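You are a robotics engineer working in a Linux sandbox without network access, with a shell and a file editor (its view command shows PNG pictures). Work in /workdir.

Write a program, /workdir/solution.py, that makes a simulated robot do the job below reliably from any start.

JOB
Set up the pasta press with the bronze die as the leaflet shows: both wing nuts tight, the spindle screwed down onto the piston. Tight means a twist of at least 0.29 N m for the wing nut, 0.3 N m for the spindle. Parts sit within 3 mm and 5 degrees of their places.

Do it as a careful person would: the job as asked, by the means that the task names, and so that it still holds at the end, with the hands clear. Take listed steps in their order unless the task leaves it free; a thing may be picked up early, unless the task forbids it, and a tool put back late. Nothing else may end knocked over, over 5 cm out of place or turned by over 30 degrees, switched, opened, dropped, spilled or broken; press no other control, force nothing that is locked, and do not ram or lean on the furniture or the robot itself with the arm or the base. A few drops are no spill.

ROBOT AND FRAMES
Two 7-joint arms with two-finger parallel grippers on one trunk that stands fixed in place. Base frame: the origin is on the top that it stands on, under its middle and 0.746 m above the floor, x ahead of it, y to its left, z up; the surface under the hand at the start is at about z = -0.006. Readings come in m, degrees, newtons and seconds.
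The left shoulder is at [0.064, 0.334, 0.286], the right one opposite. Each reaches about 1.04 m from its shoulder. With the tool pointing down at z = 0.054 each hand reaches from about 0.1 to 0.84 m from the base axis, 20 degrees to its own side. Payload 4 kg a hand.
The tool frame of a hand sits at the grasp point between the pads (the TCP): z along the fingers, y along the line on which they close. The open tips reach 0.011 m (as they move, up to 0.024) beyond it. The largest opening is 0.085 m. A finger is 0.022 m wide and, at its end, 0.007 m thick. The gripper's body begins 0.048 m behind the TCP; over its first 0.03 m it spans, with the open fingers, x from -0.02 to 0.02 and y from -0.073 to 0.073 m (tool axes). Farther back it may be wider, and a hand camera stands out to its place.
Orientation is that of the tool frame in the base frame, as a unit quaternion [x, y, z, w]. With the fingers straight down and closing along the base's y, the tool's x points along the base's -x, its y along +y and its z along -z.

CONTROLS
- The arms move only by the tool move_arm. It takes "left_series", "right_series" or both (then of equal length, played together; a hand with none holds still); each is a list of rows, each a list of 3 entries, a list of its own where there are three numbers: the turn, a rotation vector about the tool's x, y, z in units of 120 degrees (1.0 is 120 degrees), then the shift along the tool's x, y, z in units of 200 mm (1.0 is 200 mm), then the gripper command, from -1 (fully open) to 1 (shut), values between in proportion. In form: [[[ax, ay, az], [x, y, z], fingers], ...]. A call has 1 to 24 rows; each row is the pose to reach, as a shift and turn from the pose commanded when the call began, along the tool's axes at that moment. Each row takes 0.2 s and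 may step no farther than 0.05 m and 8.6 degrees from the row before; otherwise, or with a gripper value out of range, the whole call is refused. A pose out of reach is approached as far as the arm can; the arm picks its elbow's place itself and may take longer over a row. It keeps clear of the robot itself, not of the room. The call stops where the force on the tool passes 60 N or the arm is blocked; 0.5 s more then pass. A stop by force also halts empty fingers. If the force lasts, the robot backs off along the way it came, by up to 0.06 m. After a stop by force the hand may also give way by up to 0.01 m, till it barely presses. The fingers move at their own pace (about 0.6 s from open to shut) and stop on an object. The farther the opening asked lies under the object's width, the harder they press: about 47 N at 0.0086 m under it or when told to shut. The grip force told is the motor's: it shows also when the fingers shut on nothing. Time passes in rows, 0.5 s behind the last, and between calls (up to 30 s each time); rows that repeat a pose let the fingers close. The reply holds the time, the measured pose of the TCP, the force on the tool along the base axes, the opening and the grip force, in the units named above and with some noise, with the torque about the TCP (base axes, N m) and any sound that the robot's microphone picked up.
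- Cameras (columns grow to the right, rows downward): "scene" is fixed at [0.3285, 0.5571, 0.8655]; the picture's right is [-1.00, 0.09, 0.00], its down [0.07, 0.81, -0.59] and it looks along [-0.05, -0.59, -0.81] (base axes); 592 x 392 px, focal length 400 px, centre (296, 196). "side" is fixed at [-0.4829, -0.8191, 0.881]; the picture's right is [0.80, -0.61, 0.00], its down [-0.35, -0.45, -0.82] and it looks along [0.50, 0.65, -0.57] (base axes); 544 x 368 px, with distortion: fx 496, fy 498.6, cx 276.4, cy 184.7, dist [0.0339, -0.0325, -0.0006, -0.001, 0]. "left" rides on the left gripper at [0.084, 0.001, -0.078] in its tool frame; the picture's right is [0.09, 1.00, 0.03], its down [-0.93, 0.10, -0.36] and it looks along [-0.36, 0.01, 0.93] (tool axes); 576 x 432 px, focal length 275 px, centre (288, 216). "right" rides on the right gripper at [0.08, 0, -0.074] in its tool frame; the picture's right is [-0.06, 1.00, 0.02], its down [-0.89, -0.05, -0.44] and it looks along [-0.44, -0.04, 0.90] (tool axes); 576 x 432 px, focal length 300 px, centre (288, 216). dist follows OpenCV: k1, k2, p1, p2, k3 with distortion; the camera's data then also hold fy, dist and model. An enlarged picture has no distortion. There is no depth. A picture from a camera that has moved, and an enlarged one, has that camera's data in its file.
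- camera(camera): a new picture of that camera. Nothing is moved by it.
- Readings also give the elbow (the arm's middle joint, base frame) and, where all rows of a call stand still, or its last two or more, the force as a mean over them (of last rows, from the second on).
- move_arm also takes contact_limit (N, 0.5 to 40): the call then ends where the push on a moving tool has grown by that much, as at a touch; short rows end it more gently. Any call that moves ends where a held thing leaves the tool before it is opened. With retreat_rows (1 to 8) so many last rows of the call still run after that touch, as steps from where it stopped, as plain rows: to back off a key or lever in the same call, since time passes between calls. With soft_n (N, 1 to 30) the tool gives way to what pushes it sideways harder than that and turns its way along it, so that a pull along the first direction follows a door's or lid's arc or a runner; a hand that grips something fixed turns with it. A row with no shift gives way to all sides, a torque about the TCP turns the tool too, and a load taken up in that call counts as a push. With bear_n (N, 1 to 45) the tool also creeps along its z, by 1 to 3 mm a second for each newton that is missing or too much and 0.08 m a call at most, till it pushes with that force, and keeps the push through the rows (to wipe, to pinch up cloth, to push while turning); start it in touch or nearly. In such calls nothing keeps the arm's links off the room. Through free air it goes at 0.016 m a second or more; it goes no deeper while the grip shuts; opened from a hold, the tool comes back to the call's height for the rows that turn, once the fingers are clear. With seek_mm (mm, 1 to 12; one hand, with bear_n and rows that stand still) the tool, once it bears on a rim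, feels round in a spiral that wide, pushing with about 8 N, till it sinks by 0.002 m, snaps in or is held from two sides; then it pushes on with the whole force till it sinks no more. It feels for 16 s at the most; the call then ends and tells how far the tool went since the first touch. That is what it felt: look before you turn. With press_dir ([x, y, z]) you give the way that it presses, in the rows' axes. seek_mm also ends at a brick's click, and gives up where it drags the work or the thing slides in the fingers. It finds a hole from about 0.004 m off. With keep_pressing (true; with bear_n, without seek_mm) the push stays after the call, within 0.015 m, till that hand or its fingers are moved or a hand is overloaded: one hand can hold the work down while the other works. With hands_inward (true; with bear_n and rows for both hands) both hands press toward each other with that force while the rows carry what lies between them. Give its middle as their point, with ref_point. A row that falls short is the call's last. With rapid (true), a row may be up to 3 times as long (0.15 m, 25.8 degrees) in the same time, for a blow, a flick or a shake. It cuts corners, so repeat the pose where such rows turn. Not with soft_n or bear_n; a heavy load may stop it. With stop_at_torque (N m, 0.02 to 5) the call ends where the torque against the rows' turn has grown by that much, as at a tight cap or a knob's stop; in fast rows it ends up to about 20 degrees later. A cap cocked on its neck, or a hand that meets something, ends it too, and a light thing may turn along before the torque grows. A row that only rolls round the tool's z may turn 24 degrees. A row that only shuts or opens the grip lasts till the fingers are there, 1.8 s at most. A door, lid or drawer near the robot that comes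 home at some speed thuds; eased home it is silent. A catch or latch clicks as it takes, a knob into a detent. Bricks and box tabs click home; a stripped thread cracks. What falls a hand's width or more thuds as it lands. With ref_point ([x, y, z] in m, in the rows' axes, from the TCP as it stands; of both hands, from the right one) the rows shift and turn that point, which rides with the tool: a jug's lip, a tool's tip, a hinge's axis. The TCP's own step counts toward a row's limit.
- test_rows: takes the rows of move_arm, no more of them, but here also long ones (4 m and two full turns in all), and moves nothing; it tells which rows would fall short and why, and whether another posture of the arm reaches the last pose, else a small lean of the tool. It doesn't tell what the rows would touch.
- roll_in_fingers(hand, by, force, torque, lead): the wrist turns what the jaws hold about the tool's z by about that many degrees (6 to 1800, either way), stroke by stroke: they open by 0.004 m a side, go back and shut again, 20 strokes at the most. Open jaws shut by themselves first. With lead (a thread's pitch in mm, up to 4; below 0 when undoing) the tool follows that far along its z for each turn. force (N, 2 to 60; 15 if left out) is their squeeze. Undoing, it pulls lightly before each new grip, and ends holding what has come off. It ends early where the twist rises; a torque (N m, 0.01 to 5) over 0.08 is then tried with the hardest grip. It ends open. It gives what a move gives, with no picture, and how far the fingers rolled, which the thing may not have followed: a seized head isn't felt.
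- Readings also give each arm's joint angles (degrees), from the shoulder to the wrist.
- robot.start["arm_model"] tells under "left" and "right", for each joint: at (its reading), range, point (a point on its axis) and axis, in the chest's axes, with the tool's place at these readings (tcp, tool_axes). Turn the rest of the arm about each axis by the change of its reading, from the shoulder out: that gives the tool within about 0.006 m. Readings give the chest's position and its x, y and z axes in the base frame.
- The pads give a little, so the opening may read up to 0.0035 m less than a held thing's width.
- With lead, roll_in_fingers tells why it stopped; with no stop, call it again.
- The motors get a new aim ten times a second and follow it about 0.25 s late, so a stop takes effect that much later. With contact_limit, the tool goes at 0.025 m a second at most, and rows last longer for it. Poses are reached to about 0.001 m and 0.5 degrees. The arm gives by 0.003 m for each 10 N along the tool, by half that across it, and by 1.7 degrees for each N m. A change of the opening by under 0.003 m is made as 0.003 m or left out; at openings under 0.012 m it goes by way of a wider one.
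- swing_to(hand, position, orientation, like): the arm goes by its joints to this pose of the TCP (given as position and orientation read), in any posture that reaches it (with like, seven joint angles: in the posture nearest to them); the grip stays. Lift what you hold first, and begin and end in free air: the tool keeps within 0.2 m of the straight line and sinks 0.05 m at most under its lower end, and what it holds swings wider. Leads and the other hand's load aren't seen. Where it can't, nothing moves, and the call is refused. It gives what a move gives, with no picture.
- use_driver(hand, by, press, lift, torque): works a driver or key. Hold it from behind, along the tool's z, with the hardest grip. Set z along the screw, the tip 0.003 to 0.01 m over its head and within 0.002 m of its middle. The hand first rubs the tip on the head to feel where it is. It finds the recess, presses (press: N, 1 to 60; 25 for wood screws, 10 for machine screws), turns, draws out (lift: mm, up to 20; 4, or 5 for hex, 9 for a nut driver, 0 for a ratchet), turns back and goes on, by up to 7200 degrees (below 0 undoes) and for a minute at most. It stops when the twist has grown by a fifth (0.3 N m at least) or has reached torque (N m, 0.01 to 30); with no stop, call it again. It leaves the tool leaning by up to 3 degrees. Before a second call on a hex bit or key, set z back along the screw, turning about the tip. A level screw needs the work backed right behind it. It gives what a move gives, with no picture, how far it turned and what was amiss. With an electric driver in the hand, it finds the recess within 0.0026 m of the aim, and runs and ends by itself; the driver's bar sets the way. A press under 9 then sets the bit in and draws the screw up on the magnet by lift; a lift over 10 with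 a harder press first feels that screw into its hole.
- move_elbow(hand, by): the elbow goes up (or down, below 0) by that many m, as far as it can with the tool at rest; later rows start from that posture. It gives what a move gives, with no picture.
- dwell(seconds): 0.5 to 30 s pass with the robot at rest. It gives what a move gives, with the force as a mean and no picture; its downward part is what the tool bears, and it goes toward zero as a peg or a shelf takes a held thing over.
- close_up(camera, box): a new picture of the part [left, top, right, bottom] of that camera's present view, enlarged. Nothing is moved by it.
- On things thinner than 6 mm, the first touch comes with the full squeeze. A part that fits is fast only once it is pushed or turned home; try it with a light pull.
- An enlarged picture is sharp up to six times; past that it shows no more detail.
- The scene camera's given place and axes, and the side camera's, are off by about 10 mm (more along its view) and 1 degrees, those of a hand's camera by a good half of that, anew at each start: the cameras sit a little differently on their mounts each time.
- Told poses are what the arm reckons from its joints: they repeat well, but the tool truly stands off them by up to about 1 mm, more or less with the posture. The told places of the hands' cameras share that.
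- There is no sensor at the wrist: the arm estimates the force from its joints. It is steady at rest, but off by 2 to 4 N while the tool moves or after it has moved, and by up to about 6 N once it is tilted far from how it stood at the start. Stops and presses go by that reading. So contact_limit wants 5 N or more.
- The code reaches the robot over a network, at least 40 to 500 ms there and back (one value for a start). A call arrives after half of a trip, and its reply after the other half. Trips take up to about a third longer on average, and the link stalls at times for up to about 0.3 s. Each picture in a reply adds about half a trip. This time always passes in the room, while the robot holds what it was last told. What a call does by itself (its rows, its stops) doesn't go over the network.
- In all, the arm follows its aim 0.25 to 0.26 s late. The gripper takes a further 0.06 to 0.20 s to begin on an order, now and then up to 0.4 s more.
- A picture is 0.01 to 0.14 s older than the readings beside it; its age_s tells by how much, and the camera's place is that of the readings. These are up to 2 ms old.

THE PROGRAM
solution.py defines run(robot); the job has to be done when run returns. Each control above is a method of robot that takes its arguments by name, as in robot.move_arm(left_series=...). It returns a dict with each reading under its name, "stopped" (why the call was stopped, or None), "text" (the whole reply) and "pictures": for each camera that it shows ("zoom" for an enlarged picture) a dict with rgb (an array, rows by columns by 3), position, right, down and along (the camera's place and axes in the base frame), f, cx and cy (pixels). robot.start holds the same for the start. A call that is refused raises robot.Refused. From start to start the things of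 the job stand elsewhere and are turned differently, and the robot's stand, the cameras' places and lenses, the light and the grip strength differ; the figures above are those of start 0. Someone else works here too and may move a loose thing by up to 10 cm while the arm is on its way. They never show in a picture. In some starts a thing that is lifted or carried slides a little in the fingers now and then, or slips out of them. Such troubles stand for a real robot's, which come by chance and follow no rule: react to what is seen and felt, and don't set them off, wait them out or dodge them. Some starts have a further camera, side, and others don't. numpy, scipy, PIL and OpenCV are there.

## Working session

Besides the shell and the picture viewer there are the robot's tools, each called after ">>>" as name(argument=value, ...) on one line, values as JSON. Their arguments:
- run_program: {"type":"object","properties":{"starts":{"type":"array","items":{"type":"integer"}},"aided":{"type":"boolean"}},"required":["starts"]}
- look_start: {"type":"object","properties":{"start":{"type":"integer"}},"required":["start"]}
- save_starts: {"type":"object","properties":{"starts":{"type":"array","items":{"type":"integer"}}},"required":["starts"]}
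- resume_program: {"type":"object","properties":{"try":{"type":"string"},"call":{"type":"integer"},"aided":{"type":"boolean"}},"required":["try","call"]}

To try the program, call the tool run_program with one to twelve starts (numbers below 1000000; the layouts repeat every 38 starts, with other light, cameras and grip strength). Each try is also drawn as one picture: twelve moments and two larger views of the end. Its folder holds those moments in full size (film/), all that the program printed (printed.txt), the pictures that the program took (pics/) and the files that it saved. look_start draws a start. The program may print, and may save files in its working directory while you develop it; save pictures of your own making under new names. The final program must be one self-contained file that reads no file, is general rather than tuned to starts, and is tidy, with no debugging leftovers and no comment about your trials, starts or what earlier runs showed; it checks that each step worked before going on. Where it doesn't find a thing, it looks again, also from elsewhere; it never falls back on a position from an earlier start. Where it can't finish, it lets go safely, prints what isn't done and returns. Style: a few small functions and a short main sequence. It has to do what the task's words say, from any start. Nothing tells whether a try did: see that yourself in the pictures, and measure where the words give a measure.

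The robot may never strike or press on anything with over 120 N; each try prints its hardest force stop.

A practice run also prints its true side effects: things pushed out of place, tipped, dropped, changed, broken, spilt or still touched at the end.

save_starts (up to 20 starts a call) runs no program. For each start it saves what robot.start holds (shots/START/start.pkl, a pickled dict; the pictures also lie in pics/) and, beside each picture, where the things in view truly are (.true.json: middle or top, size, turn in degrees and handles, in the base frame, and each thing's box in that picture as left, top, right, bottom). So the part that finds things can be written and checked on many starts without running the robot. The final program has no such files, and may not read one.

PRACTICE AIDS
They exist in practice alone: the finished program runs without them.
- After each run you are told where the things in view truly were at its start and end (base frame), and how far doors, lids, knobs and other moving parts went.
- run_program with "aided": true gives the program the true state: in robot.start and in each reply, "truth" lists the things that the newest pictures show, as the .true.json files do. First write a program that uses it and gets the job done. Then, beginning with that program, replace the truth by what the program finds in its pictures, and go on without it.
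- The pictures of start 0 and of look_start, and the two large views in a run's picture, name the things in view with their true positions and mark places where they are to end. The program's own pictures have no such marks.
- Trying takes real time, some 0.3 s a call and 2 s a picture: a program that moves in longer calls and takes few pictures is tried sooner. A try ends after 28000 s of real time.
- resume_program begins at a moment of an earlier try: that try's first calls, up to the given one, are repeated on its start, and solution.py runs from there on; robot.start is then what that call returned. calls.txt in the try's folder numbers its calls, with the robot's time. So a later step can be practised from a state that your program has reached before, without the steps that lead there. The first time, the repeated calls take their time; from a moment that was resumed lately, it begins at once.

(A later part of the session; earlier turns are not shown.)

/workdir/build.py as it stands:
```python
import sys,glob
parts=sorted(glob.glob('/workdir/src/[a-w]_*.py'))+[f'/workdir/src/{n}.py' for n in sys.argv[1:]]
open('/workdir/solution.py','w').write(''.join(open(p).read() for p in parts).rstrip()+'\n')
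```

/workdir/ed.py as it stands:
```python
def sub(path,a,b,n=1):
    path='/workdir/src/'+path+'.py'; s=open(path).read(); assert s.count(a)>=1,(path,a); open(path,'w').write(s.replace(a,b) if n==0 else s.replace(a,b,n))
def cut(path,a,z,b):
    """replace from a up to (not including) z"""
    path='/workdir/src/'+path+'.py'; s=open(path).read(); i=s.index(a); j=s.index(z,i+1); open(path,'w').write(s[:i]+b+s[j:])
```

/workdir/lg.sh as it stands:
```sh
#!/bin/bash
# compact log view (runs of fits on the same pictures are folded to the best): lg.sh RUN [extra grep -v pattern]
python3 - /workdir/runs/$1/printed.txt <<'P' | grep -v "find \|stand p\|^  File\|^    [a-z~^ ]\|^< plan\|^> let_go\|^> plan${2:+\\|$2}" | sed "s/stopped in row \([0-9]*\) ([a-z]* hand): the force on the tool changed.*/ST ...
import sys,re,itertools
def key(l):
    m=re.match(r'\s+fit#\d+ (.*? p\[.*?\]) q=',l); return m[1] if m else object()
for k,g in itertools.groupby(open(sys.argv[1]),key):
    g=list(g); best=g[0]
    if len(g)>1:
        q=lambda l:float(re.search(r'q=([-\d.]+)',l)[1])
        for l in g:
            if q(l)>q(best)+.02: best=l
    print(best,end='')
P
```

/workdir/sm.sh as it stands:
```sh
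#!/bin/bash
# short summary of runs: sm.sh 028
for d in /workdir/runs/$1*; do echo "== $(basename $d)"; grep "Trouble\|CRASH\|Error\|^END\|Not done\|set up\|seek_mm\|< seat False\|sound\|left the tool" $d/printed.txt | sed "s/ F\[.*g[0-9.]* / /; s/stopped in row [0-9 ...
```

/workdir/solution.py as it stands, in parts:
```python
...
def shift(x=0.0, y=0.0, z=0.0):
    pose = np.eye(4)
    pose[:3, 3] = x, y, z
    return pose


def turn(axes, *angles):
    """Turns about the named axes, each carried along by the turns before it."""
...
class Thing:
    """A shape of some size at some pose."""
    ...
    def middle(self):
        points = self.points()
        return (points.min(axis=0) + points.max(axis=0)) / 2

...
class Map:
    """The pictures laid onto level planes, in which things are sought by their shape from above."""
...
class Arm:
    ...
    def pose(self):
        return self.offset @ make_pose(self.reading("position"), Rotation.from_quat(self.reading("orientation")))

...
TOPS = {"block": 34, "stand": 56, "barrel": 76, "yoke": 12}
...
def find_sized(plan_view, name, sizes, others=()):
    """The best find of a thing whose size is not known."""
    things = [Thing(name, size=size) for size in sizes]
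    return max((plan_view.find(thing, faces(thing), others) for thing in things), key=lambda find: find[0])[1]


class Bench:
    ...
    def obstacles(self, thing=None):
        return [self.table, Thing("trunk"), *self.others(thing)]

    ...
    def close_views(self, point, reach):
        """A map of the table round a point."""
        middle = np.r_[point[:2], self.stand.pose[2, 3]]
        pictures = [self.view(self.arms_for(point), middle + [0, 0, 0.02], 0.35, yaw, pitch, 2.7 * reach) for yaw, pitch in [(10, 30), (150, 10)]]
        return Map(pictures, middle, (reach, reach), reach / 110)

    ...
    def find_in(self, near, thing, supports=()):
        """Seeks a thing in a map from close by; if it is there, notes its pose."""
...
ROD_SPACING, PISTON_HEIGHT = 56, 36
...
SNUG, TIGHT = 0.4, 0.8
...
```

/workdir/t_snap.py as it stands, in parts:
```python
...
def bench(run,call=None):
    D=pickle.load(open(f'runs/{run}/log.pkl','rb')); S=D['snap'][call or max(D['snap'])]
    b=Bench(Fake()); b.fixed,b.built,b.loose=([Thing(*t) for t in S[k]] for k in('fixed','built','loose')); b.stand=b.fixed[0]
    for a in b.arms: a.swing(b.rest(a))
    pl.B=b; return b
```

>>> run_program(starts=[78,81,83,84,85,86,87,91])

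```text
start 78: the program ran to its end; ended at 1908 s after 959 calls; force stops 0; side effects: none; picture: runs/060_start78/film.png
truly, at the start (base frame, m): bronze die middle [0.264, 0.282, -0.002], turned -136.0 degrees; loaded barrel middle [0.061, 0.205, 0.029], turned -78.0 degrees; piston middle [0.387, 0.115, 0.009], turned -56.0 degrees; yoke middle [0.319, -0.349, 0.006], turned -121.0 degrees; wing nut middle [0.43, -0.288, 0.036], turned 149.0 degrees; wing nut middle [0.431, -0.353, 0.036], turned 48.0 degrees; spindle middle [0.291, -0.145, 0.002], turned -90.0 degrees; parts block middle [0.434, -0.263, 0.012], turned -83.0 degrees; leaflet middle [0.564, 0.093, 0.119], turned -82.0 degrees; steel ribbon die middle [0.359, 0.246, -0.002], turned -126.0 degrees; flour bag middle [0.709, -0.368, 0.087]
truly, at the end (base frame, m): bronze die middle [0.298, 0.015, 0.049], turned -162.0 degrees; loaded barrel middle [0.298, 0.014, 0.085], turned -117.0 degrees; piston middle [0.298, 0.014, 0.117], turned -83.0 degrees; yoke middle [0.298, 0.015, 0.138], turned 93.0 degrees; wing nut middle [0.294, 0.071, 0.147], turned 40.0 degrees; wing nut middle [0.301, -0.041, 0.146], turned -43.0 degrees; spindle middle [0.298, 0.015, 0.181], turned 7.0 degrees; parts block middle [0.434, -0.263, 0.012], turned -83.0 degrees; steel ribbon die middle [0.359, 0.246, -0.002], turned -126.0 degrees

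start 81: the program ran to its end; ended at 1862 s after 892 calls; force stops 0; side effects: none; picture: runs/060_start81/film.png
truly, at the start (base frame, m): bronze die middle [0.196, 0.18, 0.007], turned -25.0 degrees; loaded barrel middle [0.53, 0.296, 0.037], turned -63.0 degrees; piston middle [0.377, 0.342, 0.018], turned -166.0 degrees; yoke middle [0.449, 0.013, 0.015], turned 38.0 degrees; wing nut middle [0.406, -0.207, 0.045], turned 176.0 degrees; wing nut middle [0.407, -0.262, 0.045], turned -146.0 degrees; spindle middle [0.206, -0.242, 0.011], turned -175.0 degrees; parts block middle [0.426, -0.192, 0.021], turned -91.0 degrees; leaflet middle [0.655, -0.052, 0.125], turned -94.0 degrees; steel ribbon die middle [0.408, 0.258, 0.007], turned -43.0 degrees; flour bag middle [0.727, -0.377, 0.092]
truly, at the end (base frame, m): bronze die middle [0.33, 0.049, 0.057], turned -56.0 degrees; loaded barrel middle [0.33, 0.048, 0.092], turned -110.0 degrees; piston middle [0.33, 0.048, 0.124], turned 146.0 degrees; yoke middle [0.33, 0.049, 0.144], turned 88.0 degrees; wing nut middle [0.331, 0.104, 0.153], turned 110.0 degrees; wing nut middle [0.328, -0.006, 0.152], turned 113.0 degrees; spindle middle [0.33, 0.049, 0.186], turned 95.0 degrees; parts block middle [0.426, -0.192, 0.021], turned -91.0 degrees

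start 83: the program ran to its end; ended at 1775 s after 946 calls; force stops 0; side effects: none; picture: runs/060_start83/film.png
truly, at the start (base frame, m): bronze die middle [0.225, 0.227, 0.001], turned -72.0 degrees; loaded barrel middle [0.166, 0.327, 0.03], turned -172.0 degrees; piston middle [0.451, 0.298, 0.011], turned -70.0 degrees; yoke middle [0.152, -0.083, 0.008], turned 9.0 degrees; wing nut middle [0.296, -0.256, 0.037], turned -51.0 degrees; wing nut middle [0.279, -0.302, 0.037], turned -48.0 degrees; spindle middle [0.398, -0.032, 0.004], turned 60.0 degrees; leaflet middle [0.602, 0.032, 0.134], turned -95.0 degrees; parts block middle [0.288, -0.252, 0.014], turned -101.0 degrees; flour bag middle [0.629, -0.361, 0.089]; steel ribbon die middle [0.393, 0.215, 0.001], turned -39.0 degrees
truly, at the end (base frame, m): bronze die middle [0.279, 0.049, 0.049], turned -108.0 degrees; loaded barrel middle [0.279, 0.049, 0.083], turned 77.0 degrees; piston middle [0.279, 0.049, 0.113], turned -121.0 degrees; yoke middle [0.279, 0.049, 0.132], turned -96.0 degrees; wing nut middle [0.284, 0.102, 0.141], turned -152.0 degrees; wing nut middle [0.273, -0.003, 0.14], turned 162.0 degrees; spindle middle [0.279, 0.049, 0.173], turned -167.0 degrees; flour bag middle [0.629, -0.361, 0.089]; parts block middle [0.288, -0.252, 0.014], turned -101.0 degrees; flour bag middle [0.603, -0.589, 0.089]

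start 84: the program ran to its end; ended at 1940 s after 1035 calls; force stops 0; side effects: none; picture: runs/060_start84/film.png
truly, at the start (base frame, m): bronze die middle [0.146, -0.143, 0.005], turned -54.0 degrees; loaded barrel middle [0.361, 0.17, 0.037], turned -64.0 degrees; piston middle [0.077, 0.179, 0.016], turned -171.0 degrees; yoke middle [0.333, -0.098, 0.013], turned -75.0 degrees; wing nut middle [0.178, -0.332, 0.045], turned 23.0 degrees; wing nut middle [0.185, -0.386, 0.045], turned 141.0 degrees; spindle middle [0.361, 0.053, 0.009], turned -157.0 degrees; leaflet middle [0.556, 0.107, 0.141], turned -89.0 degrees; flour bag middle [0.571, -0.376, 0.096]; parts block middle [0.19, -0.31, 0.02], turned -84.0 degrees; steel ribbon die middle [0.278, 0.151, 0.005], turned -107.0 degrees
truly, at the end (base frame, m): bronze die middle [0.226, 0.02, 0.058], turned -20.0 degrees; loaded barrel middle [0.226, 0.02, 0.094], turned -91.0 degrees; piston middle [0.226, 0.02, 0.127], turned -154.0 degrees; yoke middle [0.226, 0.02, 0.149], turned -88.0 degrees; wing nut middle [0.227, -0.037, 0.157], turned 108.0 degrees; wing nut middle [0.223, 0.077, 0.157], turned 8.0 degrees; spindle middle [0.226, 0.02, 0.193], turned 94.0 degrees; flour bag middle [0.571, -0.376, 0.096]; flour bag middle [0.611, -0.557, 0.096]; parts block middle [0.19, -0.31, 0.02], turned -84.0 degrees

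start 85: the program ran to its end; ended at 1898 s after 967 calls; force stops 0; side effects: none; picture: runs/060_start85/film.png
truly, at the start (base frame, m): bronze die middle [0.411, 0.272, 0.002], turned -133.0 degrees; loaded barrel middle [0.404, 0.023, 0.031], turned -114.0 degrees; piston middle [0.264, 0.312, 0.012], turned 36.0 degrees; yoke middle [0.164, 0.021, 0.01], turned 40.0 degrees; wing nut middle [0.345, -0.265, 0.038], turned -10.0 degrees; wing nut middle [0.338, -0.305, 0.038], turned -26.0 degrees; spindle middle [0.234, -0.322, 0.006], turned -134.0 degrees; leaflet middle [0.578, 0.075, 0.127], turned -96.0 degrees; parts block middle [0.372, -0.246, 0.015], turned -103.0 degrees; steel ribbon die middle [0.337, 0.18, 0.002], turned -132.0 degrees; flour bag middle [0.604, -0.418, 0.097]
truly, at the end (base frame, m): bronze die middle [0.279, 0.012, 0.05], turned -163.0 degrees; loaded barrel middle [0.279, 0.012, 0.083], turned -130.0 degrees; piston middle [0.28, 0.012, 0.113], turned 23.0 degrees; yoke middle [0.28, 0.012, 0.132], turned 89.0 degrees; wing nut middle [0.28, 0.064, 0.14], turned -107.0 degrees; wing nut middle [0.279, -0.04, 0.14], turned -180.0 degrees; spindle middle [0.28, 0.012, 0.172], turned -108.0 degrees; flour bag middle [0.604, -0.418, 0.097]; parts block middle [0.372, -0.246, 0.015], turned -103.0 degrees; flour bag middle [0.675, -0.587, 0.097]

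start 86: the program ran to its end; ended at 1671 s after 895 calls; force stops 0; side effects: none; picture: runs/060_start86/film.png
truly, at the start (base frame, m): bronze die middle [0.157, 0.087, 0.005], turned -55.0 degrees; loaded barrel middle [0.141, 0.472, 0.035], turned -25.0 degrees; piston middle [0.48, 0.272, 0.015], turned -28.0 degrees; yoke middle [0.149, -0.104, 0.013], turned -75.0 degrees; wing nut middle [0.446, -0.159, 0.042], turned 80.0 degrees; wing nut middle [0.452, -0.234, 0.042], turned 4.0 degrees; spindle middle [0.264, -0.221, 0.009], turned 56.0 degrees; leaflet middle [0.61, -0.01, 0.126], turned -90.0 degrees; steel ribbon die middle [0.337, 0.319, 0.005], turned -122.0 degrees; parts block middle [0.431, -0.158, 0.018], turned -80.0 degrees
truly, at the end (base frame, m): bronze die middle [0.283, 0.094, 0.054], turned -86.0 degrees; loaded barrel middle [0.283, 0.093, 0.09], turned 94.0 degrees; piston middle [0.284, 0.093, 0.121], turned -59.0 degrees; yoke middle [0.284, 0.094, 0.141], turned -91.0 degrees; wing nut middle [0.284, 0.148, 0.149], turned -132.0 degrees; wing nut middle [0.282, 0.039, 0.149], turned -2.0 degrees; spindle middle [0.284, 0.094, 0.183], turned 63.0 degrees; flour bag middle [0.605, -0.479, 0.1], turned -39.0 degrees; parts block middle [0.431, -0.158, 0.018], turned -80.0 degrees; flour bag middle [0.679, -0.332, 0.1], turned -84.0 degrees; steel ribbon die middle [0.337, 0.319, 0.005], turned -122.0 degrees

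start 87: the program ran to its end; ended at 2291 s after 1212 calls; force stops 0; side effects: none; picture: runs/060_start87/film.png
truly, at the start (base frame, m): bronze die middle [0.197, 0.371, 0.002], turned 83.0 degrees; loaded barrel middle [0.243, 0.051, 0.033], turned -89.0 degrees; piston middle [0.473, 0.292, 0.013], turned 83.0 degrees; yoke middle [0.307, -0.121, 0.01], turned -45.0 degrees; wing nut middle [0.468, -0.199, 0.04], turned -135.0 degrees; wing nut middle [0.5, -0.258, 0.04], turned 46.0 degrees; spindle middle [0.226, -0.255, 0.006], turned -40.0 degrees; steel ribbon die middle [0.426, 0.2, 0.002], turned -51.0 degrees; parts block middle [0.472, -0.212, 0.016], turned -73.0 degrees; leaflet middle [0.644, 0.012, 0.131], turned -95.0 degrees
truly, at the end (base frame, m): bronze die middle [0.322, 0.063, 0.053], turned 53.0 degrees; loaded barrel middle [0.322, 0.062, 0.089], turned -60.0 degrees; piston middle [0.322, 0.062, 0.12], turned 36.0 degrees; yoke middle [0.322, 0.062, 0.141], turned -91.0 degrees; wing nut middle [0.323, 0.118, 0.15], turned -145.0 degrees; wing nut middle [0.321, 0.007, 0.15], turned -109.0 degrees; spindle middle [0.322, 0.062, 0.184], turned 149.0 degrees; flour bag middle [0.652, -0.365, 0.092], turned -79.0 degrees; parts block middle [0.458, -0.22, 0.016], turned -75.0 degrees; flour bag middle [0.679, -0.525, 0.092], turned -58.0 degrees

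start 91: the program ran to its end; ended at 1527 s after 860 calls; force stops 0; side effects: none; picture: runs/060_start91/film.png
truly, at the start (base frame, m): bronze die middle [0.405, 0.001, 0.002], turned -31.0 degrees; loaded barrel middle [0.304, 0.269, 0.032], turned -168.0 degrees; piston middle [0.473, 0.266, 0.013], turned 164.0 degrees; yoke middle [0.152, -0.205, 0.01], turned -133.0 degrees; wing nut middle [0.393, -0.293, 0.039], turned -124.0 degrees; wing nut middle [0.43, -0.328, 0.039], turned 179.0 degrees; spindle middle [0.289, -0.252, 0.006], turned 100.0 degrees; steel ribbon die middle [0.398, 0.105, 0.002], turned -140.0 degrees; parts block middle [0.414, -0.283, 0.016], turned -90.0 degrees; leaflet middle [0.616, -0.071, 0.13], turned -88.0 degrees; flour bag middle [0.661, -0.483, 0.095]
truly, at the end (base frame, m): bronze die middle [0.303, -0.055, 0.052], turned -4.0 degrees; loaded barrel middle [0.303, -0.055, 0.087], turned 144.0 degrees; piston middle [0.304, -0.056, 0.118], turned 116.0 degrees; yoke middle [0.303, -0.055, 0.138], turned 87.0 degrees; wing nut middle [0.3, -0.109, 0.146], turned 150.0 degrees; wing nut middle [0.306, 0.0, 0.146], turned 105.0 degrees; spindle middle [0.303, -0.055, 0.18], turned 148.0 degrees; flour bag middle [0.604, -0.638, 0.095]; flour bag middle [0.661, -0.483, 0.095]; parts block middle [0.414, -0.283, 0.016], turned -90.0 degrees
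```

```bash
cd /workdir; rm -rf /tmp/src_bak_060; cp -r src /tmp/src_bak_060; ./sm.sh 060 | grep -v "^bronze die \[" | cut -c1-140
```

```text
== 060_start78
Trouble: the barrel is no longer where it was
   c238 t385 r {} [119.3 149.7 213.2 yaw 89.8 tilt 179.8] left the tool; the commanded pose is now the 
Trouble: the right arm stopped:  the held thing left the tool; the commanded pose is now the measured one
The press is set up.
END c959 t1908 r1957 cpu196 mem326
5.79 2.62 0.74 0.40 5.90 2.64 0.83 0.18 -0.36 0.37 -0.06 16.72 4.85 1.07 0.75 
== 060_start81
The press is set up.
END c892 t1862 r1968 cpu176 mem333
6.83 3.03 0.55 6.76 3.12 0.75 0.55 -0.54 0.71 0.49 0.15 14.75 4.48 1.11 0.75 
== 060_start83
The press is set up.
END c946 t1775 r1959 cpu234 mem329
5.53 2.61 0.98 0.56 5.82 2.49 0.97 0.46 -0.40 0.52 0.32 14.84 5.47 1.12 0.92 
== 060_start84
   c156 t230 l {} [147.5 -142.6 153.0 yaw -75.0 tilt 179.4] left the tool; the commanded pose is now the  
Trouble: the left arm stopped:  the held thing left the tool; the commanded pose is now the measured one
   c319 t479 r {} [400.4 -290.4 116.7 yaw 88.4 tilt 138.5] left the tool; the commanded pose is now th {'heard': 'thud'}
Trouble: the right arm stopped:  the held thing left the tool; the commanded pose is now the measured one
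   c834 t1536 r {} [352.4 58.0 67.6 yaw 107.5 tilt 147.9] left the tool; the commanded pose is now the 
Trouble: the right arm stopped:  the held thing left the tool; the commanded pose is now the measured one
The press is set up.
END c1035 t1940 r2079 cpu276 mem328
5.49 2.17 0.86 0.27 5.52 2.33 0.76 0.44 -0.32 0.24 -0.11 15.36 4.18 0.99 0.60 
== 060_start85
   c168 t255 l {} [410.5 270.5 166.5 yaw -15.2 tilt 179.7] left the tool; the commanded pose is now the  
Trouble: the left arm stopped:  the held thing left the tool; the commanded pose is now the measured one
   c222 t337 l {} [404.8 21.3 107.8 yaw -44.9 tilt 180.0] left the tool; the commanded pose is now the  
Trouble: the left arm stopped:  the held thing left the tool; the commanded pose is now the measured one
The press is set up.
END c967 t1898 r1961 cpu208 mem338
6.62 2.52 1.05 0.84 0.40 6.55 3.24 0.80 0.70 0.27 -0.20 0.41 0.06 13.03 4.70 1.19 0.81 
== 060_start86
Trouble: the piston is no longer where it was
The press is set up.
END c895 t1671 r1679 cpu192 mem338
4.98 2.54 0.74 0.20 4.97 2.31 0.86 0.32 -0.44 0.18 0.02 11.99 3.96 0.96 0.90 
== 060_start87
   c171 t245 r {} [243.2 48.9 111.1 yaw 14.9 tilt 179.8] left the tool; the commanded pose is now the 
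Trouble: the right arm stopped:  the held thing left the tool; the commanded pose is now the measured one
   c214 t321 l {} [482.1 7.3 234.9 yaw -105.4 tilt 124.5] left the tool; the commanded pose is now the  {'heard': 'thud'}
Trouble: the left arm stopped:  the held thing left the tool; the commanded pose is now the measured one
Trouble: the wing nut is no longer where it was
   c690 t1181 r {} [372.4 -38.8 239.7 yaw 132.9 tilt 179.6] left the tool; the commanded pose is now the {'heard': 'thud'}
Trouble: the right arm stopped:  the held thing left the tool; the commanded pose is now the measured one
   c1028 t1917 l {} [271.5 -307.0 174.2 yaw 44.6 tilt 151.2] left the tool; the commanded pose is now the  {'heard': 'thud'}
Trouble: the left arm stopped:  the held thing left the tool; the commanded pose is now the measured one
The press is set up.
END c1212 t2290 r2280 cpu341 mem327
6.90 2.45 1.09 0.47 5.98 2.34 1.13 0.22 -0.27 0.34 0.12 11.34 3.46 1.01 0.84 
== 060_start91
Trouble: the bronze die is no longer where it was
The press is set up.
END c860 t1527 r1660 cpu187 mem323
5.59 2.57 0.61 5.52 2.59 0.89 0.35 -0.43 0.59 0.17 11.80 4.04 1.06 0.73 
```

```bash
cd /workdir && ./lg.sh 060_start87 | awk '/ c171 /{f=1} /install.*piston/{f=0} f' | grep -v " cl \[\|SHORT" | head -70; grep "find block" runs/060_start87/printed.txt;  ./lg.sh 060_start87 | awk '/install.*wing nut/{f=1} /^> seat/{f=0} f' | grep -v " cl \[\|SHORT\|q=0.[0-4]" | head -50
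```

```text
 c171 t245 r {} [243.2 48.9 111.1 y14.9 t179.8] F[-0.3, 1.0, 0.2] T[-0.23, -0.15, 0.08] w46.4 g0.1 stopped in row 5 (right hand): the held thing left the tool; the comman
Trouble: the right arm stopped: stopped in row 5 (right hand): the held thing left the tool; the commanded pose is now the measured one
> recover c171 t245 r267 
 fit#47 barrel p[37, 38] q=0.27 [159.7 42.5 26.2 y71.5 t92.4] moved [-1.8 1.8 0.9]
 fit#50 barrel p[39] q=0.28 [165.1 42.0 25.2 y71.7 t92.0] moved [ 3.6 1.3 -0.1]
 fit#53 barrel p[37, 38] q=0.62 [191.3 78.8 24.0 y-17.8 t91.8] moved [-3. 0.3 -1.3]
 fit#59 barrel p[40] q=0.29 [221.4 39.2 25.3 y-112.1 t92.0] moved [-0. 1.8 -0. ]
 fit#62 barrel p[37, 38] q=0.19 [163.2 42.9 25.3 y55.1 t92.2] moved [ 1.1 2.6 -0. ]
 fit#65 barrel p[41] q=0.16 [164.8 43.3 25.5 y53.4 t92.0] moved [2.7 3. 0.2]
 fit#68 barrel p[37, 38] q=0.31 [213.3 23.3 24.6 y-125.9 t91.6] moved [-1.1 -1.1 -0.7]
 fit#71 barrel p[42] q=0.25 [218.7 24.7 25.3 y-124.4 t92.0] moved [ 4.3 0.2 -0. ]
 fit#74 barrel p[37, 38] q=0.30 [200.5 31.9 -5.9 y0.0 t0.0] moved [ 0.6 -0.4 -0.6]
 fit#75 barrel p[43] q=0.33 [200.5 31.3 -5.7 y0.0 t0.0] moved [ 0.7 -1. -0.4]
 fit#78 barrel p[37, 38] q=0.25 [184.0 -10.0 25.0 y169.4 t92.0] moved [-2.5 -2.8 -0.3]
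 fit#79 barrel p[44] q=0.26 [191.6 -8.3 25.1 y172.9 t92.0] moved [ 1.8 -0.7 -0.2]
 fit#82 bronze die p[45, 46] q=0.96 [322.6 62.5 45.5 y-31.0 t0.0] moved [-0.2 0.1 -0.2]
> install c199 t289 r311 barrel
 fit#85 barrel p[47] q=0.88 [191.5 78.7 25.2 y-17.6 t91.8] moved [ 0.2 -0.1 1.2]
 fit#88 barrel p[48] q=0.90 [191.3 78.6 25.3 y-17.6 t91.8] moved [-0.1 -0.1 0.1]
> pick c207 t305 r329 barrel[191.3 78.6 25.3 y-17.6 t91.8] grasp left w54 [-0.0 8.6 50.9 y-90.0 t125.0]
 fit#91 barrel p[49] q=0.88 [191.0 78.1 64.7 y-17.7 t91.7] moved [ 0.2 0. -0.2]
> put_down c211 t311 r335 [480.0 0.0 -5.3 y-15.0 t0.0]
 c214 t321 l {} [482.1 7.3 234.9 y-105.4 t124.5] F[-0.8, 1.0, 0.7] T[-0.25, -0.18, 0.04] w44.3 g0.1 stopped in row 5 (left hand): the held thing left the tool; the comman
Trouble: the left arm stopped: stopped in row 5 (left hand): the held thing left the tool; the commanded pose is now the measured one
> recover c214 t321 r344 
 fit#94 barrel p[50, 51] q=0.20 [476.4 -150.7 24.2 y88.3 t91.5] moved [-0.5 -2.3 -1.1]
 fit#97 barrel p[52] q=0.23 [475.7 -153.9 25.4 y88.6 t92.0] moved [-1.1 -5.5 0.1]
 fit#101 barrel p[50, 51] q=0.18 [562.6 -147.4 24.8 y-83.2 t92.3] moved [-0.7 -2.3 -0.5]
 fit#105 barrel p[53] q=0.22 [567.3 -148.4 24.7 y-94.2 t92.0] moved [ 4. 3.3 -0.6]
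 fit#106 barrel p[50, 51] q=0.21 [446.4 -145.8 63.5 y88.2 t92.1] moved [0.5 2.6 4.2]
 fit#111 barrel p[54] q=0.22 [444.7 -143.7 59.3 y84.2 t92.0] moved [-1.3 1.5 0.1]
 fit#112 barrel p[50, 51] q=0.25 [481.0 -148.5 58.3 y-75.0 t93.8] moved [-2.8 -1.6 -1. ]
 fit#115 barrel p[55] q=0.08 [482.5 -147.4 59.5 y-80.5 t92.0] moved [-1.3 -0.5 0.3]
 fit#118 barrel p[50, 51] q=0.12 [493.3 -155.3 27.6 y119.0 t92.0] moved [-0.9 2.4 2.3]
 fit#121 barrel p[56] q=0.14 [491.0 -158.4 25.2 y119.4 t92.0] moved [-3.2 -0.7 -0.1]
 fit#124 barrel p[50, 51] q=0.15 [513.7 -110.2 25.7 y4.2 t92.5] moved [-1. -0.2 0.4]
 fit#127 barrel p[57] q=0.13 [512.9 -111.2 25.4 y5.2 t92.0] moved [-1.8 -1.2 0.1]
 fit#130 barrel p[50, 51] q=0.21 [527.5 -154.5 -4.4 y0.0 t0.0] moved [ 1.2 -1.4 0.9]
 fit#131 barrel p[58] q=0.15 [529.7 -154.6 -5.3 y0.0 t0.0] moved [ 3.4 -1.5 -0. ]
 fit#132 barrel p[50, 51] q=0.14 [522.0 -114.9 24.4 y-3.1 t91.6] moved [ 4.2 -1.9 -0.9]
 fit#136 barrel p[59] q=0.14 [514.2 -109.9 25.1 y3.8 t92.0] moved [-0.3 3.1 -0.2]
 fit#140 barrel p[50, 51] q=0.17 [446.3 -151.2 61.5 y128.0 t91.7] moved [ 0.6 -0.6 2.2]
 fit#143 barrel p[60] q=0.20 [443.4 -153.9 59.4 y126.0 t92.0] moved [-2.3 -3.2 0.2]
 fit#144 barrel p[50, 51] q=0.24 [482.1 -103.5 58.8 y-18.2 t92.2] moved [ 1.5 -1.1 -0.4]
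 fit#147 barrel p[61] q=0.23 [483.7 -103.5 59.1 y-22.0 t92.0] moved [ 3.1 -1.1 -0.2]
 fit#150 barrel p[50, 51] q=0.22 [473.4 -2.3 184.6 y-15.1 t1.2] moved [-6.6 -0.6 0.9]
 fit#153 barrel p[70, 71] q=0.73 [518.8 -140.8 24.4 y0.5 t91.9] moved [-0.9 -0.1 -0.9]
 fit#159 barrel p[72] q=0.44 [492.4 -190.1 25.1 y99.9 t92.0] moved [ 3.6 -0.3 -0.2]
 fit#162 barrel p[70, 71] q=0.73 [518.8 -140.8 24.4 y0.5 t91.9] moved [-2.6 0.1 -0.9]
 fit#168 barrel p[73] q=0.40 [566.2 -168.8 26.0 y-89.2 t92.0] moved [1.8 0.2 0.7]
 fit#171 bronze die p[74, 75] q=0.96 [322.8 62.4 45.9 y-31.0 t0.0] moved [ 0.2 -0.1 0.3]
> install c302 t445 r455 barrel
 fit#174 barrel p[76] q=0.68 [518.7 -141.2 24.7 y0.4 t91.9] moved [-0.1 -0.4 0.3]
 fit#177 barrel p[77] q=0.75 [518.7 -141.3 25.0 y0.4 t91.9] moved [-0. -0.1 0.3]
> pick c314 t482 r504 barrel[518.7 -141.3 25.0 y0.4 t91.9] grasp right w76 [-7.4 27.7 37.9 y15.0 t90.0]
 fit#180 barrel p[78] q=0.73 [518.9 -131.7 65.4 y0.4 t91.8] moved [ 0.3 -0.4 0.1]
> put_down c318 t488 r514 [233.8 316.2 25.3 y45.0 t92.0]
 fit#189 barrel p[79] q=0.76 [233.7 315.9 50.3 y45.1 t92.1] moved [ 0. -0.8 -0.1]
 fit#198 barrel p[80] q=0.76 [233.5 317.0 30.6 y45.0 t92.1] moved [0. 0.8 0.4]
< let_go barrel[233.5 316.7 25.3 y44.9 t91.8]
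 fit#207 barrel p[81, 82] q=0.42 [245.0 267.0 24.9 y133.9 t90.6] moved [ 2.1 -0.2 -0.4]
 fit#210 barrel p[83] q=0.32 [246.2 269.6 25.1 y132.6 t92.0] moved [ 3.4 2.4 -0.2]
 fit#213 barrel p[81, 82] q=0.62 [232.2 317.7 24.4 y45.3 t92.6] moved [ 1.7 0.8 -0.9]
 fit#219 barrel p[84] q=0.28 [295.9 320.6 25.3 y-42.6 t92.0] moved [ 0.7 0.9 -0. ]
 fit#222 barrel p[81, 82] q=0.28 [249.6 269.5 25.8 y113.9 t91.9] moved [0.8 1.8 0.5]
 fit#225 barrel p[85] q=0.19 [245.0 267.3 25.5 y112.3 t92.0] moved [-3.9 -0.4 0.2]
 fit#229 barrel p[81, 82] q=0.34 [312.6 307.5 25.1 y-59.8 t91.7] moved [ 3.5 0.5 -0.2]
 fit#231 barrel p[86] q=0.19 [307.7 307.3 24.8 y-65.4 t92.0] moved [-2.8 3.3 -0.5]
 fit#234 barrel p[81, 82] q=0.30 [267.6 289.6 -6.1 y0.0 t0.0] moved [-2.8 -0.9 -0.8]
 fit#235 barrel p[87] q=0.24 [269.1 287.8 -5.5 y0.0 t0.0] moved [-1.4 -2.7 -0.2]
   find block 0.84 [472.4 -213.7 -5.3 yaw 108.0 tilt 0.0] 1.3s
> install c480 t746 r831 wing nut 1
 fit#357 wing nut p[118] q=0.90 [458.7 -203.8 28.8 y44.0 t0.0] moved [-9.2 -5. 0.4]
 fit#360 wing nut p[119] q=0.89 [459.1 -204.3 29.3 y43.9 t0.0] moved [ 0.5 -0.5 0.4]
> pick c493 t773 r849 wing nut[459.1 -204.3 29.3 y43.9 t0.0] grasp right w41 [-0.0 -0.0 33.5 y-90.0 t180.0]
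 fit#363 wing nut p[120] q=0.86 [458.7 -205.2 69.9 y43.8 t0.9] moved [-0.5 -0.5 1. ]
> install c647 t1101 r1123 wing nut -1
Trouble: the wing nut is no longer where it was
> recover c656 t1121 r1135 
 fit#475 wing nut p[135, 136] q=0.72 [489.5 -263.6 29.4 y44.4 t0.0] moved [0.6 0.7 0.7]
> install c674 t1135 r1169 wing nut -1
 fit#586 wing nut p[143] q=0.90 [489.5 -264.4 29.7 y44.8 t0.0] moved [ 0. -0.8 0.3]
 fit#589 wing nut p[144] q=0.89 [489.2 -264.4 30.0 y44.8 t0.0] moved [-0.3 -0. 0.3]
> pick c683 t1165 r1179 wing nut[489.2 -264.4 30.0 y44.8 t0.0] grasp right w41 [-0.0 -0.0 33.5 y-90.0 t180.0]
 fit#592 wing nut p[145] q=0.83 [489.7 -264.7 70.4 y44.8 t0.6] moved [ 0.1 -0.1 0.1]
> install c711 t1194 r1249 wing nut -1
 fit#808 wing nut p[159] q=0.88 [381.6 -48.0 -3.9 y33.0 t0.0] moved [ 0. -0.8 0.3]
 fit#811 wing nut p[160] q=0.87 [381.7 -48.5 -3.6 y32.9 t0.0] moved [ 0.1 -0.5 0.3]
> pick c719 t1233 r1259 wing nut[381.7 -48.5 -3.6 y32.9 t0.0] grasp right w41 [-0.0 -2.7 33.3 y-90.0 t170.0]
 fit#814 wing nut p[161] q=0.83 [381.0 -48.4 36.7 y33.3 t0.1] moved [-0.9 -0.3 0. ]
> put_down c723 t1239 r1266 [190.0 -130.0 -5.3 y150.0 t0.0]
 fit#823 wing nut p[162] q=0.88 [189.5 -130.8 19.5 y150.2 t0.9] moved [-0.3 -0.6 -0.3]
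 fit#832 wing nut p[163] q=0.88 [189.3 -130.3 -0.3 y149.5 t0.2] moved [-0.1 0.1 0.3]
< let_go wing nut[190.0 -129.9 -3.6 y149.5 t0.2]
 fit#841 wing nut p[164] q=0.86 [189.3 -130.4 -3.3 y149.8 t0.2] moved [-0.7 -0.5 0.3]
 fit#844 wing nut p[165] q=0.85 [189.1 -130.9 -3.2 y149.8 t0.2] moved [-0.2 -0.5 0.1]
> pick c747 t1282 r1303 wing nut[189.1 -130.9 -3.2 y149.8 t0.2] grasp left w41 [0.0 0.0 33.5 y90.0 t180.0]
 fit#847 wing nut p[166] q=0.86 [188.6 -130.0 35.9 y149.6 t0.6] moved [-0. 1.1 -0.8]
```

```bash
cd /workdir && python3 - <<'E'
from ed import sub,cut
sub('g_job',"# Twists in N m. The arm's estimate may be 0.3 too high, so TIGHT lies well over what the job asks.","# Twists in N m. The arm only estimates them from its joints, so TIGHT lies well over what the job asks.")
sub('g_job','''ROD_SPACING, PISTON_HEIGHT = 56, 36
''','''ROD_SPACING, PISTON_HEIGHT = 56, 36

# Places in the list of the parts that are built in.
YOKE, FIRST_NUT, SECOND_NUT, SPINDLE = 3, 4, 5, 6
''')
sub('g_job','bench.built[3]','bench.built[YOKE]')
sub('g_job','run_down, 4)','run_down, FIRST_NUT)')
sub('g_job','tighten, 5)','tighten, SECOND_NUT)')
sub('g_job','tighten, 4)','tighten, FIRST_NUT)')
sub('g_job','tighten, 6)','tighten, SPINDLE)')
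sub('e_bench','''        self.stand = Thing("stand", shift(0.3, -0.1, -0.006) @ turn("z", 90))
''','''        self.stand = Thing("stand", shift(*SEARCH_MIDDLE) @ turn("z", 90))
''')
sub('e_bench','''# The distances, yaws and pitches''','''# The area before the robot in which the stand is sought.
SEARCH_MIDDLE, SEARCH_REACH = (0.3, -0.1, -0.006), (0.22, 0.45)

# The distances, yaws and pitches''')
E
grep -n "find_sized(Map" src/e_bench.py; python3 build.py; awk 'length>130{print FILENAME":"NR": "length}' solution.py | wc -l; awk 'length>130{print}' solution.py
```

```text
153:        self.stand = find_sized(Map(pictures, self.stand.pose[:3, 3], (0.22, 0.45), 0.003), "stand", np.arange(0.94, 1.07, 0.03))
3
        pictures = [self.view(self.arms_for(point), middle + [0, 0, 0.02], 0.35, yaw, pitch, 2.7 * reach) for yaw, pitch in [(10, 30), (150, 10)]]
        near, press = self.close_views(self.stand.middle(), 0.15), [part for part in [self.stand, *self.built] if part.name in TOPS]
    room = np.min([other.distance(spots + [0, 0, up]) - up / 2 for other in bench.obstacles(thing)[1:] for up in (0.005, 0.12)], axis=0)
```

```bash
cd /workdir && export OMP_NUM_THREADS=1 && python3 - <<'E'
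from ed import sub,cut
sub('e_bench','''        self.stand = find_sized(Map(pictures, self.stand.pose[:3, 3], (0.22, 0.45), 0.003), "stand", np.arange(0.94, 1.07, 0.03))
''','''        area = Map(pictures, self.stand.pose[:3, 3], SEARCH_REACH, 0.003)
        self.stand = find_sized(area, "stand", np.arange(0.94, 1.07, 0.03))
''')
sub('e_bench','''0.35, yaw, pitch, 2.7 * reach) for yaw, pitch in [(10, 30), (150, 10)]]''','''0.35, yaw, pitch, 2.7 * reach)
                    for yaw, pitch in [(10, 30), (150, 10)]]''')
sub('e_bench','''        near, press = self.close_views(self.stand.middle(), 0.15), [part for part in [self.stand, *self.built] if part.name in TOPS]
        if not (self.find_in(near, thing, press) or''','''        near = self.close_views(self.stand.middle(), 0.15)
        supports = [part for part in [self.stand, *self.built] if part.name in TOPS]
        if not (self.find_in(near, thing, supports) or''')
sub('f_handling','''- up / 2 for other in bench.obstacles(thing)[1:] for up''','''- up / 2
                   for other in bench.obstacles(thing)[1:] for up''')
E
python3 pl.py 0 0 3 | cut -c1-170; python3 build.py dev; python3 -c "
import ast;ast.parse(open('solution.py').read())"
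```

```text
0/0 13s br:r0 | ba:l0 | pi:l0 | yo:r0w42 | wi:l0 | wi:l0 | sp:r31 ->43,3 l0
0/3 44s br:r5 ->42,4 l0 | ba:l0 | pi:l0 | yo:l0w41 | wi:r0 | wi:r0 | sp:l14 ->37,2T86 l31 ->41,6 l0
```

>>> run_program(starts=[76,77,79,80,82,88,89,90])

```text
start 76: the program ran to its end; ended at 1609 s after 888 calls; force stops 0; side effects: none; picture: runs/061_start76/film.png
truly, at the start (base frame, m): bronze die middle [0.089, 0.075, 0.001], turned 174.0 degrees; loaded barrel middle [0.406, 0.305, 0.03], turned 147.0 degrees; piston middle [0.391, 0.14, 0.011], turned 81.0 degrees; yoke middle [0.38, -0.106, 0.008], turned -52.0 degrees; wing nut middle [0.248, -0.236, 0.037], turned -178.0 degrees; wing nut middle [0.243, -0.284, 0.037], turned 12.0 degrees; spindle middle [0.169, -0.33, 0.004], turned 64.0 degrees; leaflet middle [0.588, 0.045, 0.12], turned -100.0 degrees; flour bag middle [0.552, -0.428, 0.093]; parts block middle [0.245, -0.209, 0.014], turned -75.0 degrees; steel ribbon die middle [0.377, 0.222, 0.001], turned -55.0 degrees
truly, at the end (base frame, m): bronze die middle [0.254, 0.061, 0.049], turned -162.0 degrees; loaded barrel middle [0.254, 0.061, 0.084], turned 96.0 degrees; piston middle [0.254, 0.06, 0.114], turned 60.0 degrees; yoke middle [0.254, 0.061, 0.134], turned 84.0 degrees; wing nut middle [0.259, 0.114, 0.142], turned -61.0 degrees; wing nut middle [0.248, 0.008, 0.142], turned -39.0 degrees; spindle middle [0.254, 0.061, 0.175], turned 52.0 degrees; flour bag middle [0.552, -0.428, 0.093]; flour bag middle [0.565, -0.576, 0.093]; parts block middle [0.245, -0.209, 0.014], turned -75.0 degrees

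start 77: the program ran to its end; ended at 1478 s after 808 calls; force stops 0; side effects: none; picture: runs/061_start77/film.png
truly, at the start (base frame, m): bronze die middle [0.419, -0.081, 0.006], turned 151.0 degrees; loaded barrel middle [0.399, 0.246, 0.037], turned -69.0 degrees; piston middle [0.156, -0.075, 0.017], turned -129.0 degrees; yoke middle [0.047, -0.136, 0.014], turned 173.0 degrees; wing nut middle [0.269, -0.396, 0.045], turned 45.0 degrees; wing nut middle [0.267, -0.447, 0.045], turned -50.0 degrees; spindle middle [0.383, -0.299, 0.044], turned -92.0 degrees; leaflet middle [0.601, -0.046, 0.136], turned -101.0 degrees; flour bag middle [0.583, -0.535, 0.104], turned -62.0 degrees; steel ribbon die middle [0.338, 0.076, 0.006], turned -89.0 degrees; parts block middle [0.276, -0.362, 0.02], turned -94.0 degrees; flour bag middle [0.58, -0.698, 0.104], turned -133.0 degrees
truly, at the end (base frame, m): bronze die middle [0.278, -0.071, 0.058], turned 160.0 degrees; loaded barrel middle [0.278, -0.071, 0.095], turned -120.0 degrees; piston middle [0.278, -0.072, 0.127], turned -120.0 degrees; yoke middle [0.278, -0.071, 0.149], turned 84.0 degrees; wing nut middle [0.272, -0.128, 0.157], turned -76.0 degrees; wing nut middle [0.284, -0.014, 0.157], turned -84.0 degrees; spindle middle [0.278, -0.071, 0.192], turned -176.0 degrees; flour bag middle [0.583, -0.535, 0.104], turned -62.0 degrees; flour bag middle [0.58, -0.698, 0.104], turned -133.0 degrees; parts block middle [0.276, -0.362, 0.02], turned -94.0 degrees

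start 79: the program ran to its end; ended at 1785 s after 958 calls; force stops 0; side effects: none; picture: runs/061_start79/film.png
truly, at the start (base frame, m): bronze die middle [0.214, 0.377, 0.0], turned 8.0 degrees; loaded barrel middle [0.344, 0.187, 0.029], turned 168.0 degrees; piston middle [0.43, 0.34, 0.01], turned 29.0 degrees; yoke middle [0.058, -0.134, 0.007], turned 164.0 degrees; wing nut middle [0.34, -0.152, 0.036], turned 151.0 degrees; wing nut middle [0.329, -0.232, 0.036], turned -33.0 degrees; spindle middle [0.313, 0.097, 0.005], turned -127.0 degrees; leaflet middle [0.561, -0.024, 0.133], turned -93.0 degrees; steel ribbon die middle [0.333, 0.303, 0.0], turned -130.0 degrees; parts block middle [0.343, -0.16, 0.013], turned -92.0 degrees
truly, at the end (base frame, m): bronze die middle [0.23, 0.072, 0.048], turned -48.0 degrees; loaded barrel middle [0.23, 0.072, 0.082], turned 136.0 degrees; piston middle [0.23, 0.071, 0.112], turned -33.0 degrees; yoke middle [0.23, 0.072, 0.131], turned 87.0 degrees; wing nut middle [0.232, 0.125, 0.139], turned -112.0 degrees; wing nut middle [0.227, 0.02, 0.139], turned 18.0 degrees; spindle middle [0.23, 0.072, 0.172], turned -176.0 degrees; flour bag middle [0.584, -0.351, 0.098]; flour bag middle [0.551, -0.526, 0.098]; parts block middle [0.343, -0.16, 0.013], turned -92.0 degrees; steel ribbon die middle [0.333, 0.303, 0.0], turned -130.0 degrees

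start 80: the program ran to its end; ended at 1582 s after 853 calls; force stops 0; side effects: none; picture: runs/061_start80/film.png
truly, at the start (base frame, m): bronze die middle [0.395, 0.077, 0.004], turned -78.0 degrees; loaded barrel middle [0.28, 0.335, 0.035], turned -153.0 degrees; piston middle [0.073, 0.199, 0.015], turned -35.0 degrees; yoke middle [0.09, -0.14, 0.012], turned 88.0 degrees; wing nut middle [0.383, -0.196, 0.043], turned 125.0 degrees; wing nut middle [0.385, -0.257, 0.043], turned -23.0 degrees; spindle middle [0.334, -0.081, 0.042], turned -64.0 degrees; steel ribbon die middle [0.394, 0.267, 0.004], turned -120.0 degrees; parts block middle [0.38, -0.186, 0.018], turned -72.0 degrees; leaflet middle [0.593, 0.011, 0.123], turned -88.0 degrees
truly, at the end (base frame, m): bronze die middle [0.281, 0.099, 0.055], turned -96.0 degrees; loaded barrel middle [0.281, 0.099, 0.092], turned -171.0 degrees; piston middle [0.281, 0.099, 0.124], turned -7.0 degrees; yoke middle [0.281, 0.099, 0.145], turned 87.0 degrees; wing nut middle [0.284, 0.155, 0.154], turned -144.0 degrees; wing nut middle [0.278, 0.043, 0.153], turned -25.0 degrees; spindle middle [0.281, 0.099, 0.188], turned -136.0 degrees; flour bag middle [0.613, -0.322, 0.088]; flour bag middle [0.613, -0.461, 0.088]; parts block middle [0.38, -0.186, 0.018], turned -72.0 degrees

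start 82: the program ran to its end; ended at 1741 s after 930 calls; force stops 0; side effects: none; picture: runs/061_start82/film.png
truly, at the start (base frame, m): bronze die middle [0.107, 0.144, 0.007], turned -86.0 degrees; loaded barrel middle [0.382, 0.041, 0.039], turned -177.0 degrees; piston middle [0.261, 0.357, 0.018], turned 72.0 degrees; yoke middle [0.159, -0.281, 0.015], turned 111.0 degrees; wing nut middle [0.359, -0.166, 0.046], turned 123.0 degrees; wing nut middle [0.349, -0.213, 0.046], turned 65.0 degrees; spindle middle [0.292, -0.22, 0.046], turned 89.0 degrees; leaflet middle [0.549, 0.167, 0.126], turned -92.0 degrees; steel ribbon die middle [0.301, 0.208, 0.007], turned -108.0 degrees; parts block middle [0.373, -0.163, 0.021], turned -94.0 degrees
truly, at the end (base frame, m): bronze die middle [0.238, 0.075, 0.059], turned -128.0 degrees; loaded barrel middle [0.238, 0.075, 0.096], turned 171.0 degrees; piston middle [0.238, 0.075, 0.128], turned 106.0 degrees; yoke middle [0.238, 0.076, 0.15], turned -87.0 degrees; wing nut middle [0.235, 0.133, 0.158], turned 168.0 degrees; wing nut middle [0.24, 0.019, 0.158], turned 73.0 degrees; spindle middle [0.238, 0.076, 0.193], turned 165.0 degrees; flour bag middle [0.61, -0.335, 0.101]; flour bag middle [0.622, -0.493, 0.101]; parts block middle [0.373, -0.163, 0.021], turned -94.0 degrees

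start 88: the program ran to its end; ended at 1671 s after 890 calls; force stops 0; side effects: none; picture: runs/061_start88/film.png
truly, at the start (base frame, m): bronze die middle [0.393, -0.128, -0.002], turned 83.0 degrees; loaded barrel middle [0.273, 0.074, 0.027], turned 166.0 degrees; piston middle [0.211, 0.163, 0.009], turned -84.0 degrees; yoke middle [0.105, -0.144, 0.006], turned 62.0 degrees; wing nut middle [0.282, -0.41, 0.034], turned -97.0 degrees; wing nut middle [0.268, -0.481, 0.034], turned -152.0 degrees; spindle middle [0.444, -0.337, 0.002], turned -165.0 degrees; leaflet middle [0.623, -0.094, 0.122], turned -92.0 degrees; parts block middle [0.26, -0.405, 0.011], turned -78.0 degrees; steel ribbon die middle [0.354, -0.051, -0.002], turned -40.0 degrees; flour bag middle [0.647, -0.577, 0.089], turned -85.0 degrees
truly, at the end (base frame, m): bronze die middle [0.287, -0.198, 0.046], turned 100.0 degrees; loaded barrel middle [0.287, -0.197, 0.08], turned 152.0 degrees; piston middle [0.288, -0.197, 0.11], turned -129.0 degrees; yoke middle [0.287, -0.198, 0.129], turned 91.0 degrees; wing nut middle [0.288, -0.25, 0.137], turned -61.0 degrees; wing nut middle [0.286, -0.146, 0.137], turned 50.0 degrees; spindle middle [0.287, -0.198, 0.169], turned -158.0 degrees; flour bag middle [0.647, -0.577, 0.089], turned -85.0 degrees; flour bag middle [0.691, -0.729, 0.089], turned -101.0 degrees

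start 89: the program ran to its end; ended at 1766 s after 871 calls; force stops 0; side effects: none; picture: runs/061_start89/film.png
truly, at the start (base frame, m): bronze die middle [0.298, 0.335, -0.003], turned -44.0 degrees; loaded barrel middle [0.039, 0.151, 0.026], turned 129.0 degrees; piston middle [0.313, 0.096, 0.007], turned 103.0 degrees; yoke middle [0.396, -0.095, 0.004], turned -147.0 degrees; wing nut middle [0.365, -0.247, 0.033], turned 40.0 degrees; wing nut middle [0.345, -0.313, 0.033], turned -41.0 degrees; spindle middle [0.241, -0.179, 0.0], turned -112.0 degrees; parts block middle [0.383, -0.245, 0.01], turned -106.0 degrees; leaflet middle [0.631, 0.019, 0.116], turned -95.0 degrees; steel ribbon die middle [0.34, 0.208, -0.003], turned -34.0 degrees; flour bag middle [0.651, -0.407, 0.096]
truly, at the end (base frame, m): bronze die middle [0.297, -0.007, 0.045], turned -74.0 degrees; loaded barrel middle [0.298, -0.007, 0.08], turned 98.0 degrees; piston middle [0.298, -0.008, 0.11], turned 103.0 degrees; yoke middle [0.298, -0.007, 0.13], turned -90.0 degrees; wing nut middle [0.298, 0.046, 0.138], turned 19.0 degrees; wing nut middle [0.297, -0.06, 0.138], turned 95.0 degrees; spindle middle [0.298, -0.007, 0.171], turned 115.0 degrees; flour bag middle [0.651, -0.407, 0.096]; parts block middle [0.383, -0.245, 0.01], turned -106.0 degrees; flour bag middle [0.687, -0.545, 0.096]

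start 90: the program ran to its end; ended at 1566 s after 921 calls; force stops 0; side effects: none; picture: runs/061_start90/film.png
truly, at the start (base frame, m): bronze die middle [0.039, 0.154, 0.006], turned 167.0 degrees; loaded barrel middle [0.112, -0.005, 0.035], turned -112.0 degrees; piston middle [0.162, 0.111, 0.016], turned 172.0 degrees; yoke middle [0.169, -0.122, 0.014], turned -70.0 degrees; wing nut middle [0.328, -0.188, 0.042], turned -69.0 degrees; wing nut middle [0.294, -0.263, 0.042], turned -56.0 degrees; spindle middle [0.333, 0.132, 0.01], turned -166.0 degrees; leaflet middle [0.553, 0.136, 0.132], turned -79.0 degrees; parts block middle [0.323, -0.191, 0.019], turned -116.0 degrees; steel ribbon die middle [0.309, 0.253, 0.006], turned -64.0 degrees
truly, at the end (base frame, m): bronze die middle [0.239, 0.017, 0.054], turned 127.0 degrees; loaded barrel middle [0.24, 0.017, 0.088], turned -151.0 degrees; piston middle [0.24, 0.018, 0.119], turned 147.0 degrees; yoke middle [0.239, 0.017, 0.138], turned -85.0 degrees; wing nut middle [0.235, 0.07, 0.147], turned -175.0 degrees; wing nut middle [0.244, -0.036, 0.146], turned 13.0 degrees; spindle middle [0.239, 0.016, 0.179], turned -75.0 degrees; flour bag middle [0.646, -0.371, 0.105]; flour bag middle [0.679, -0.507, 0.105]; steel ribbon die middle [0.309, 0.253, 0.006], turned -64.0 degrees; parts block middle [0.323, -0.191, 0.019], turned -116.0 degrees
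```

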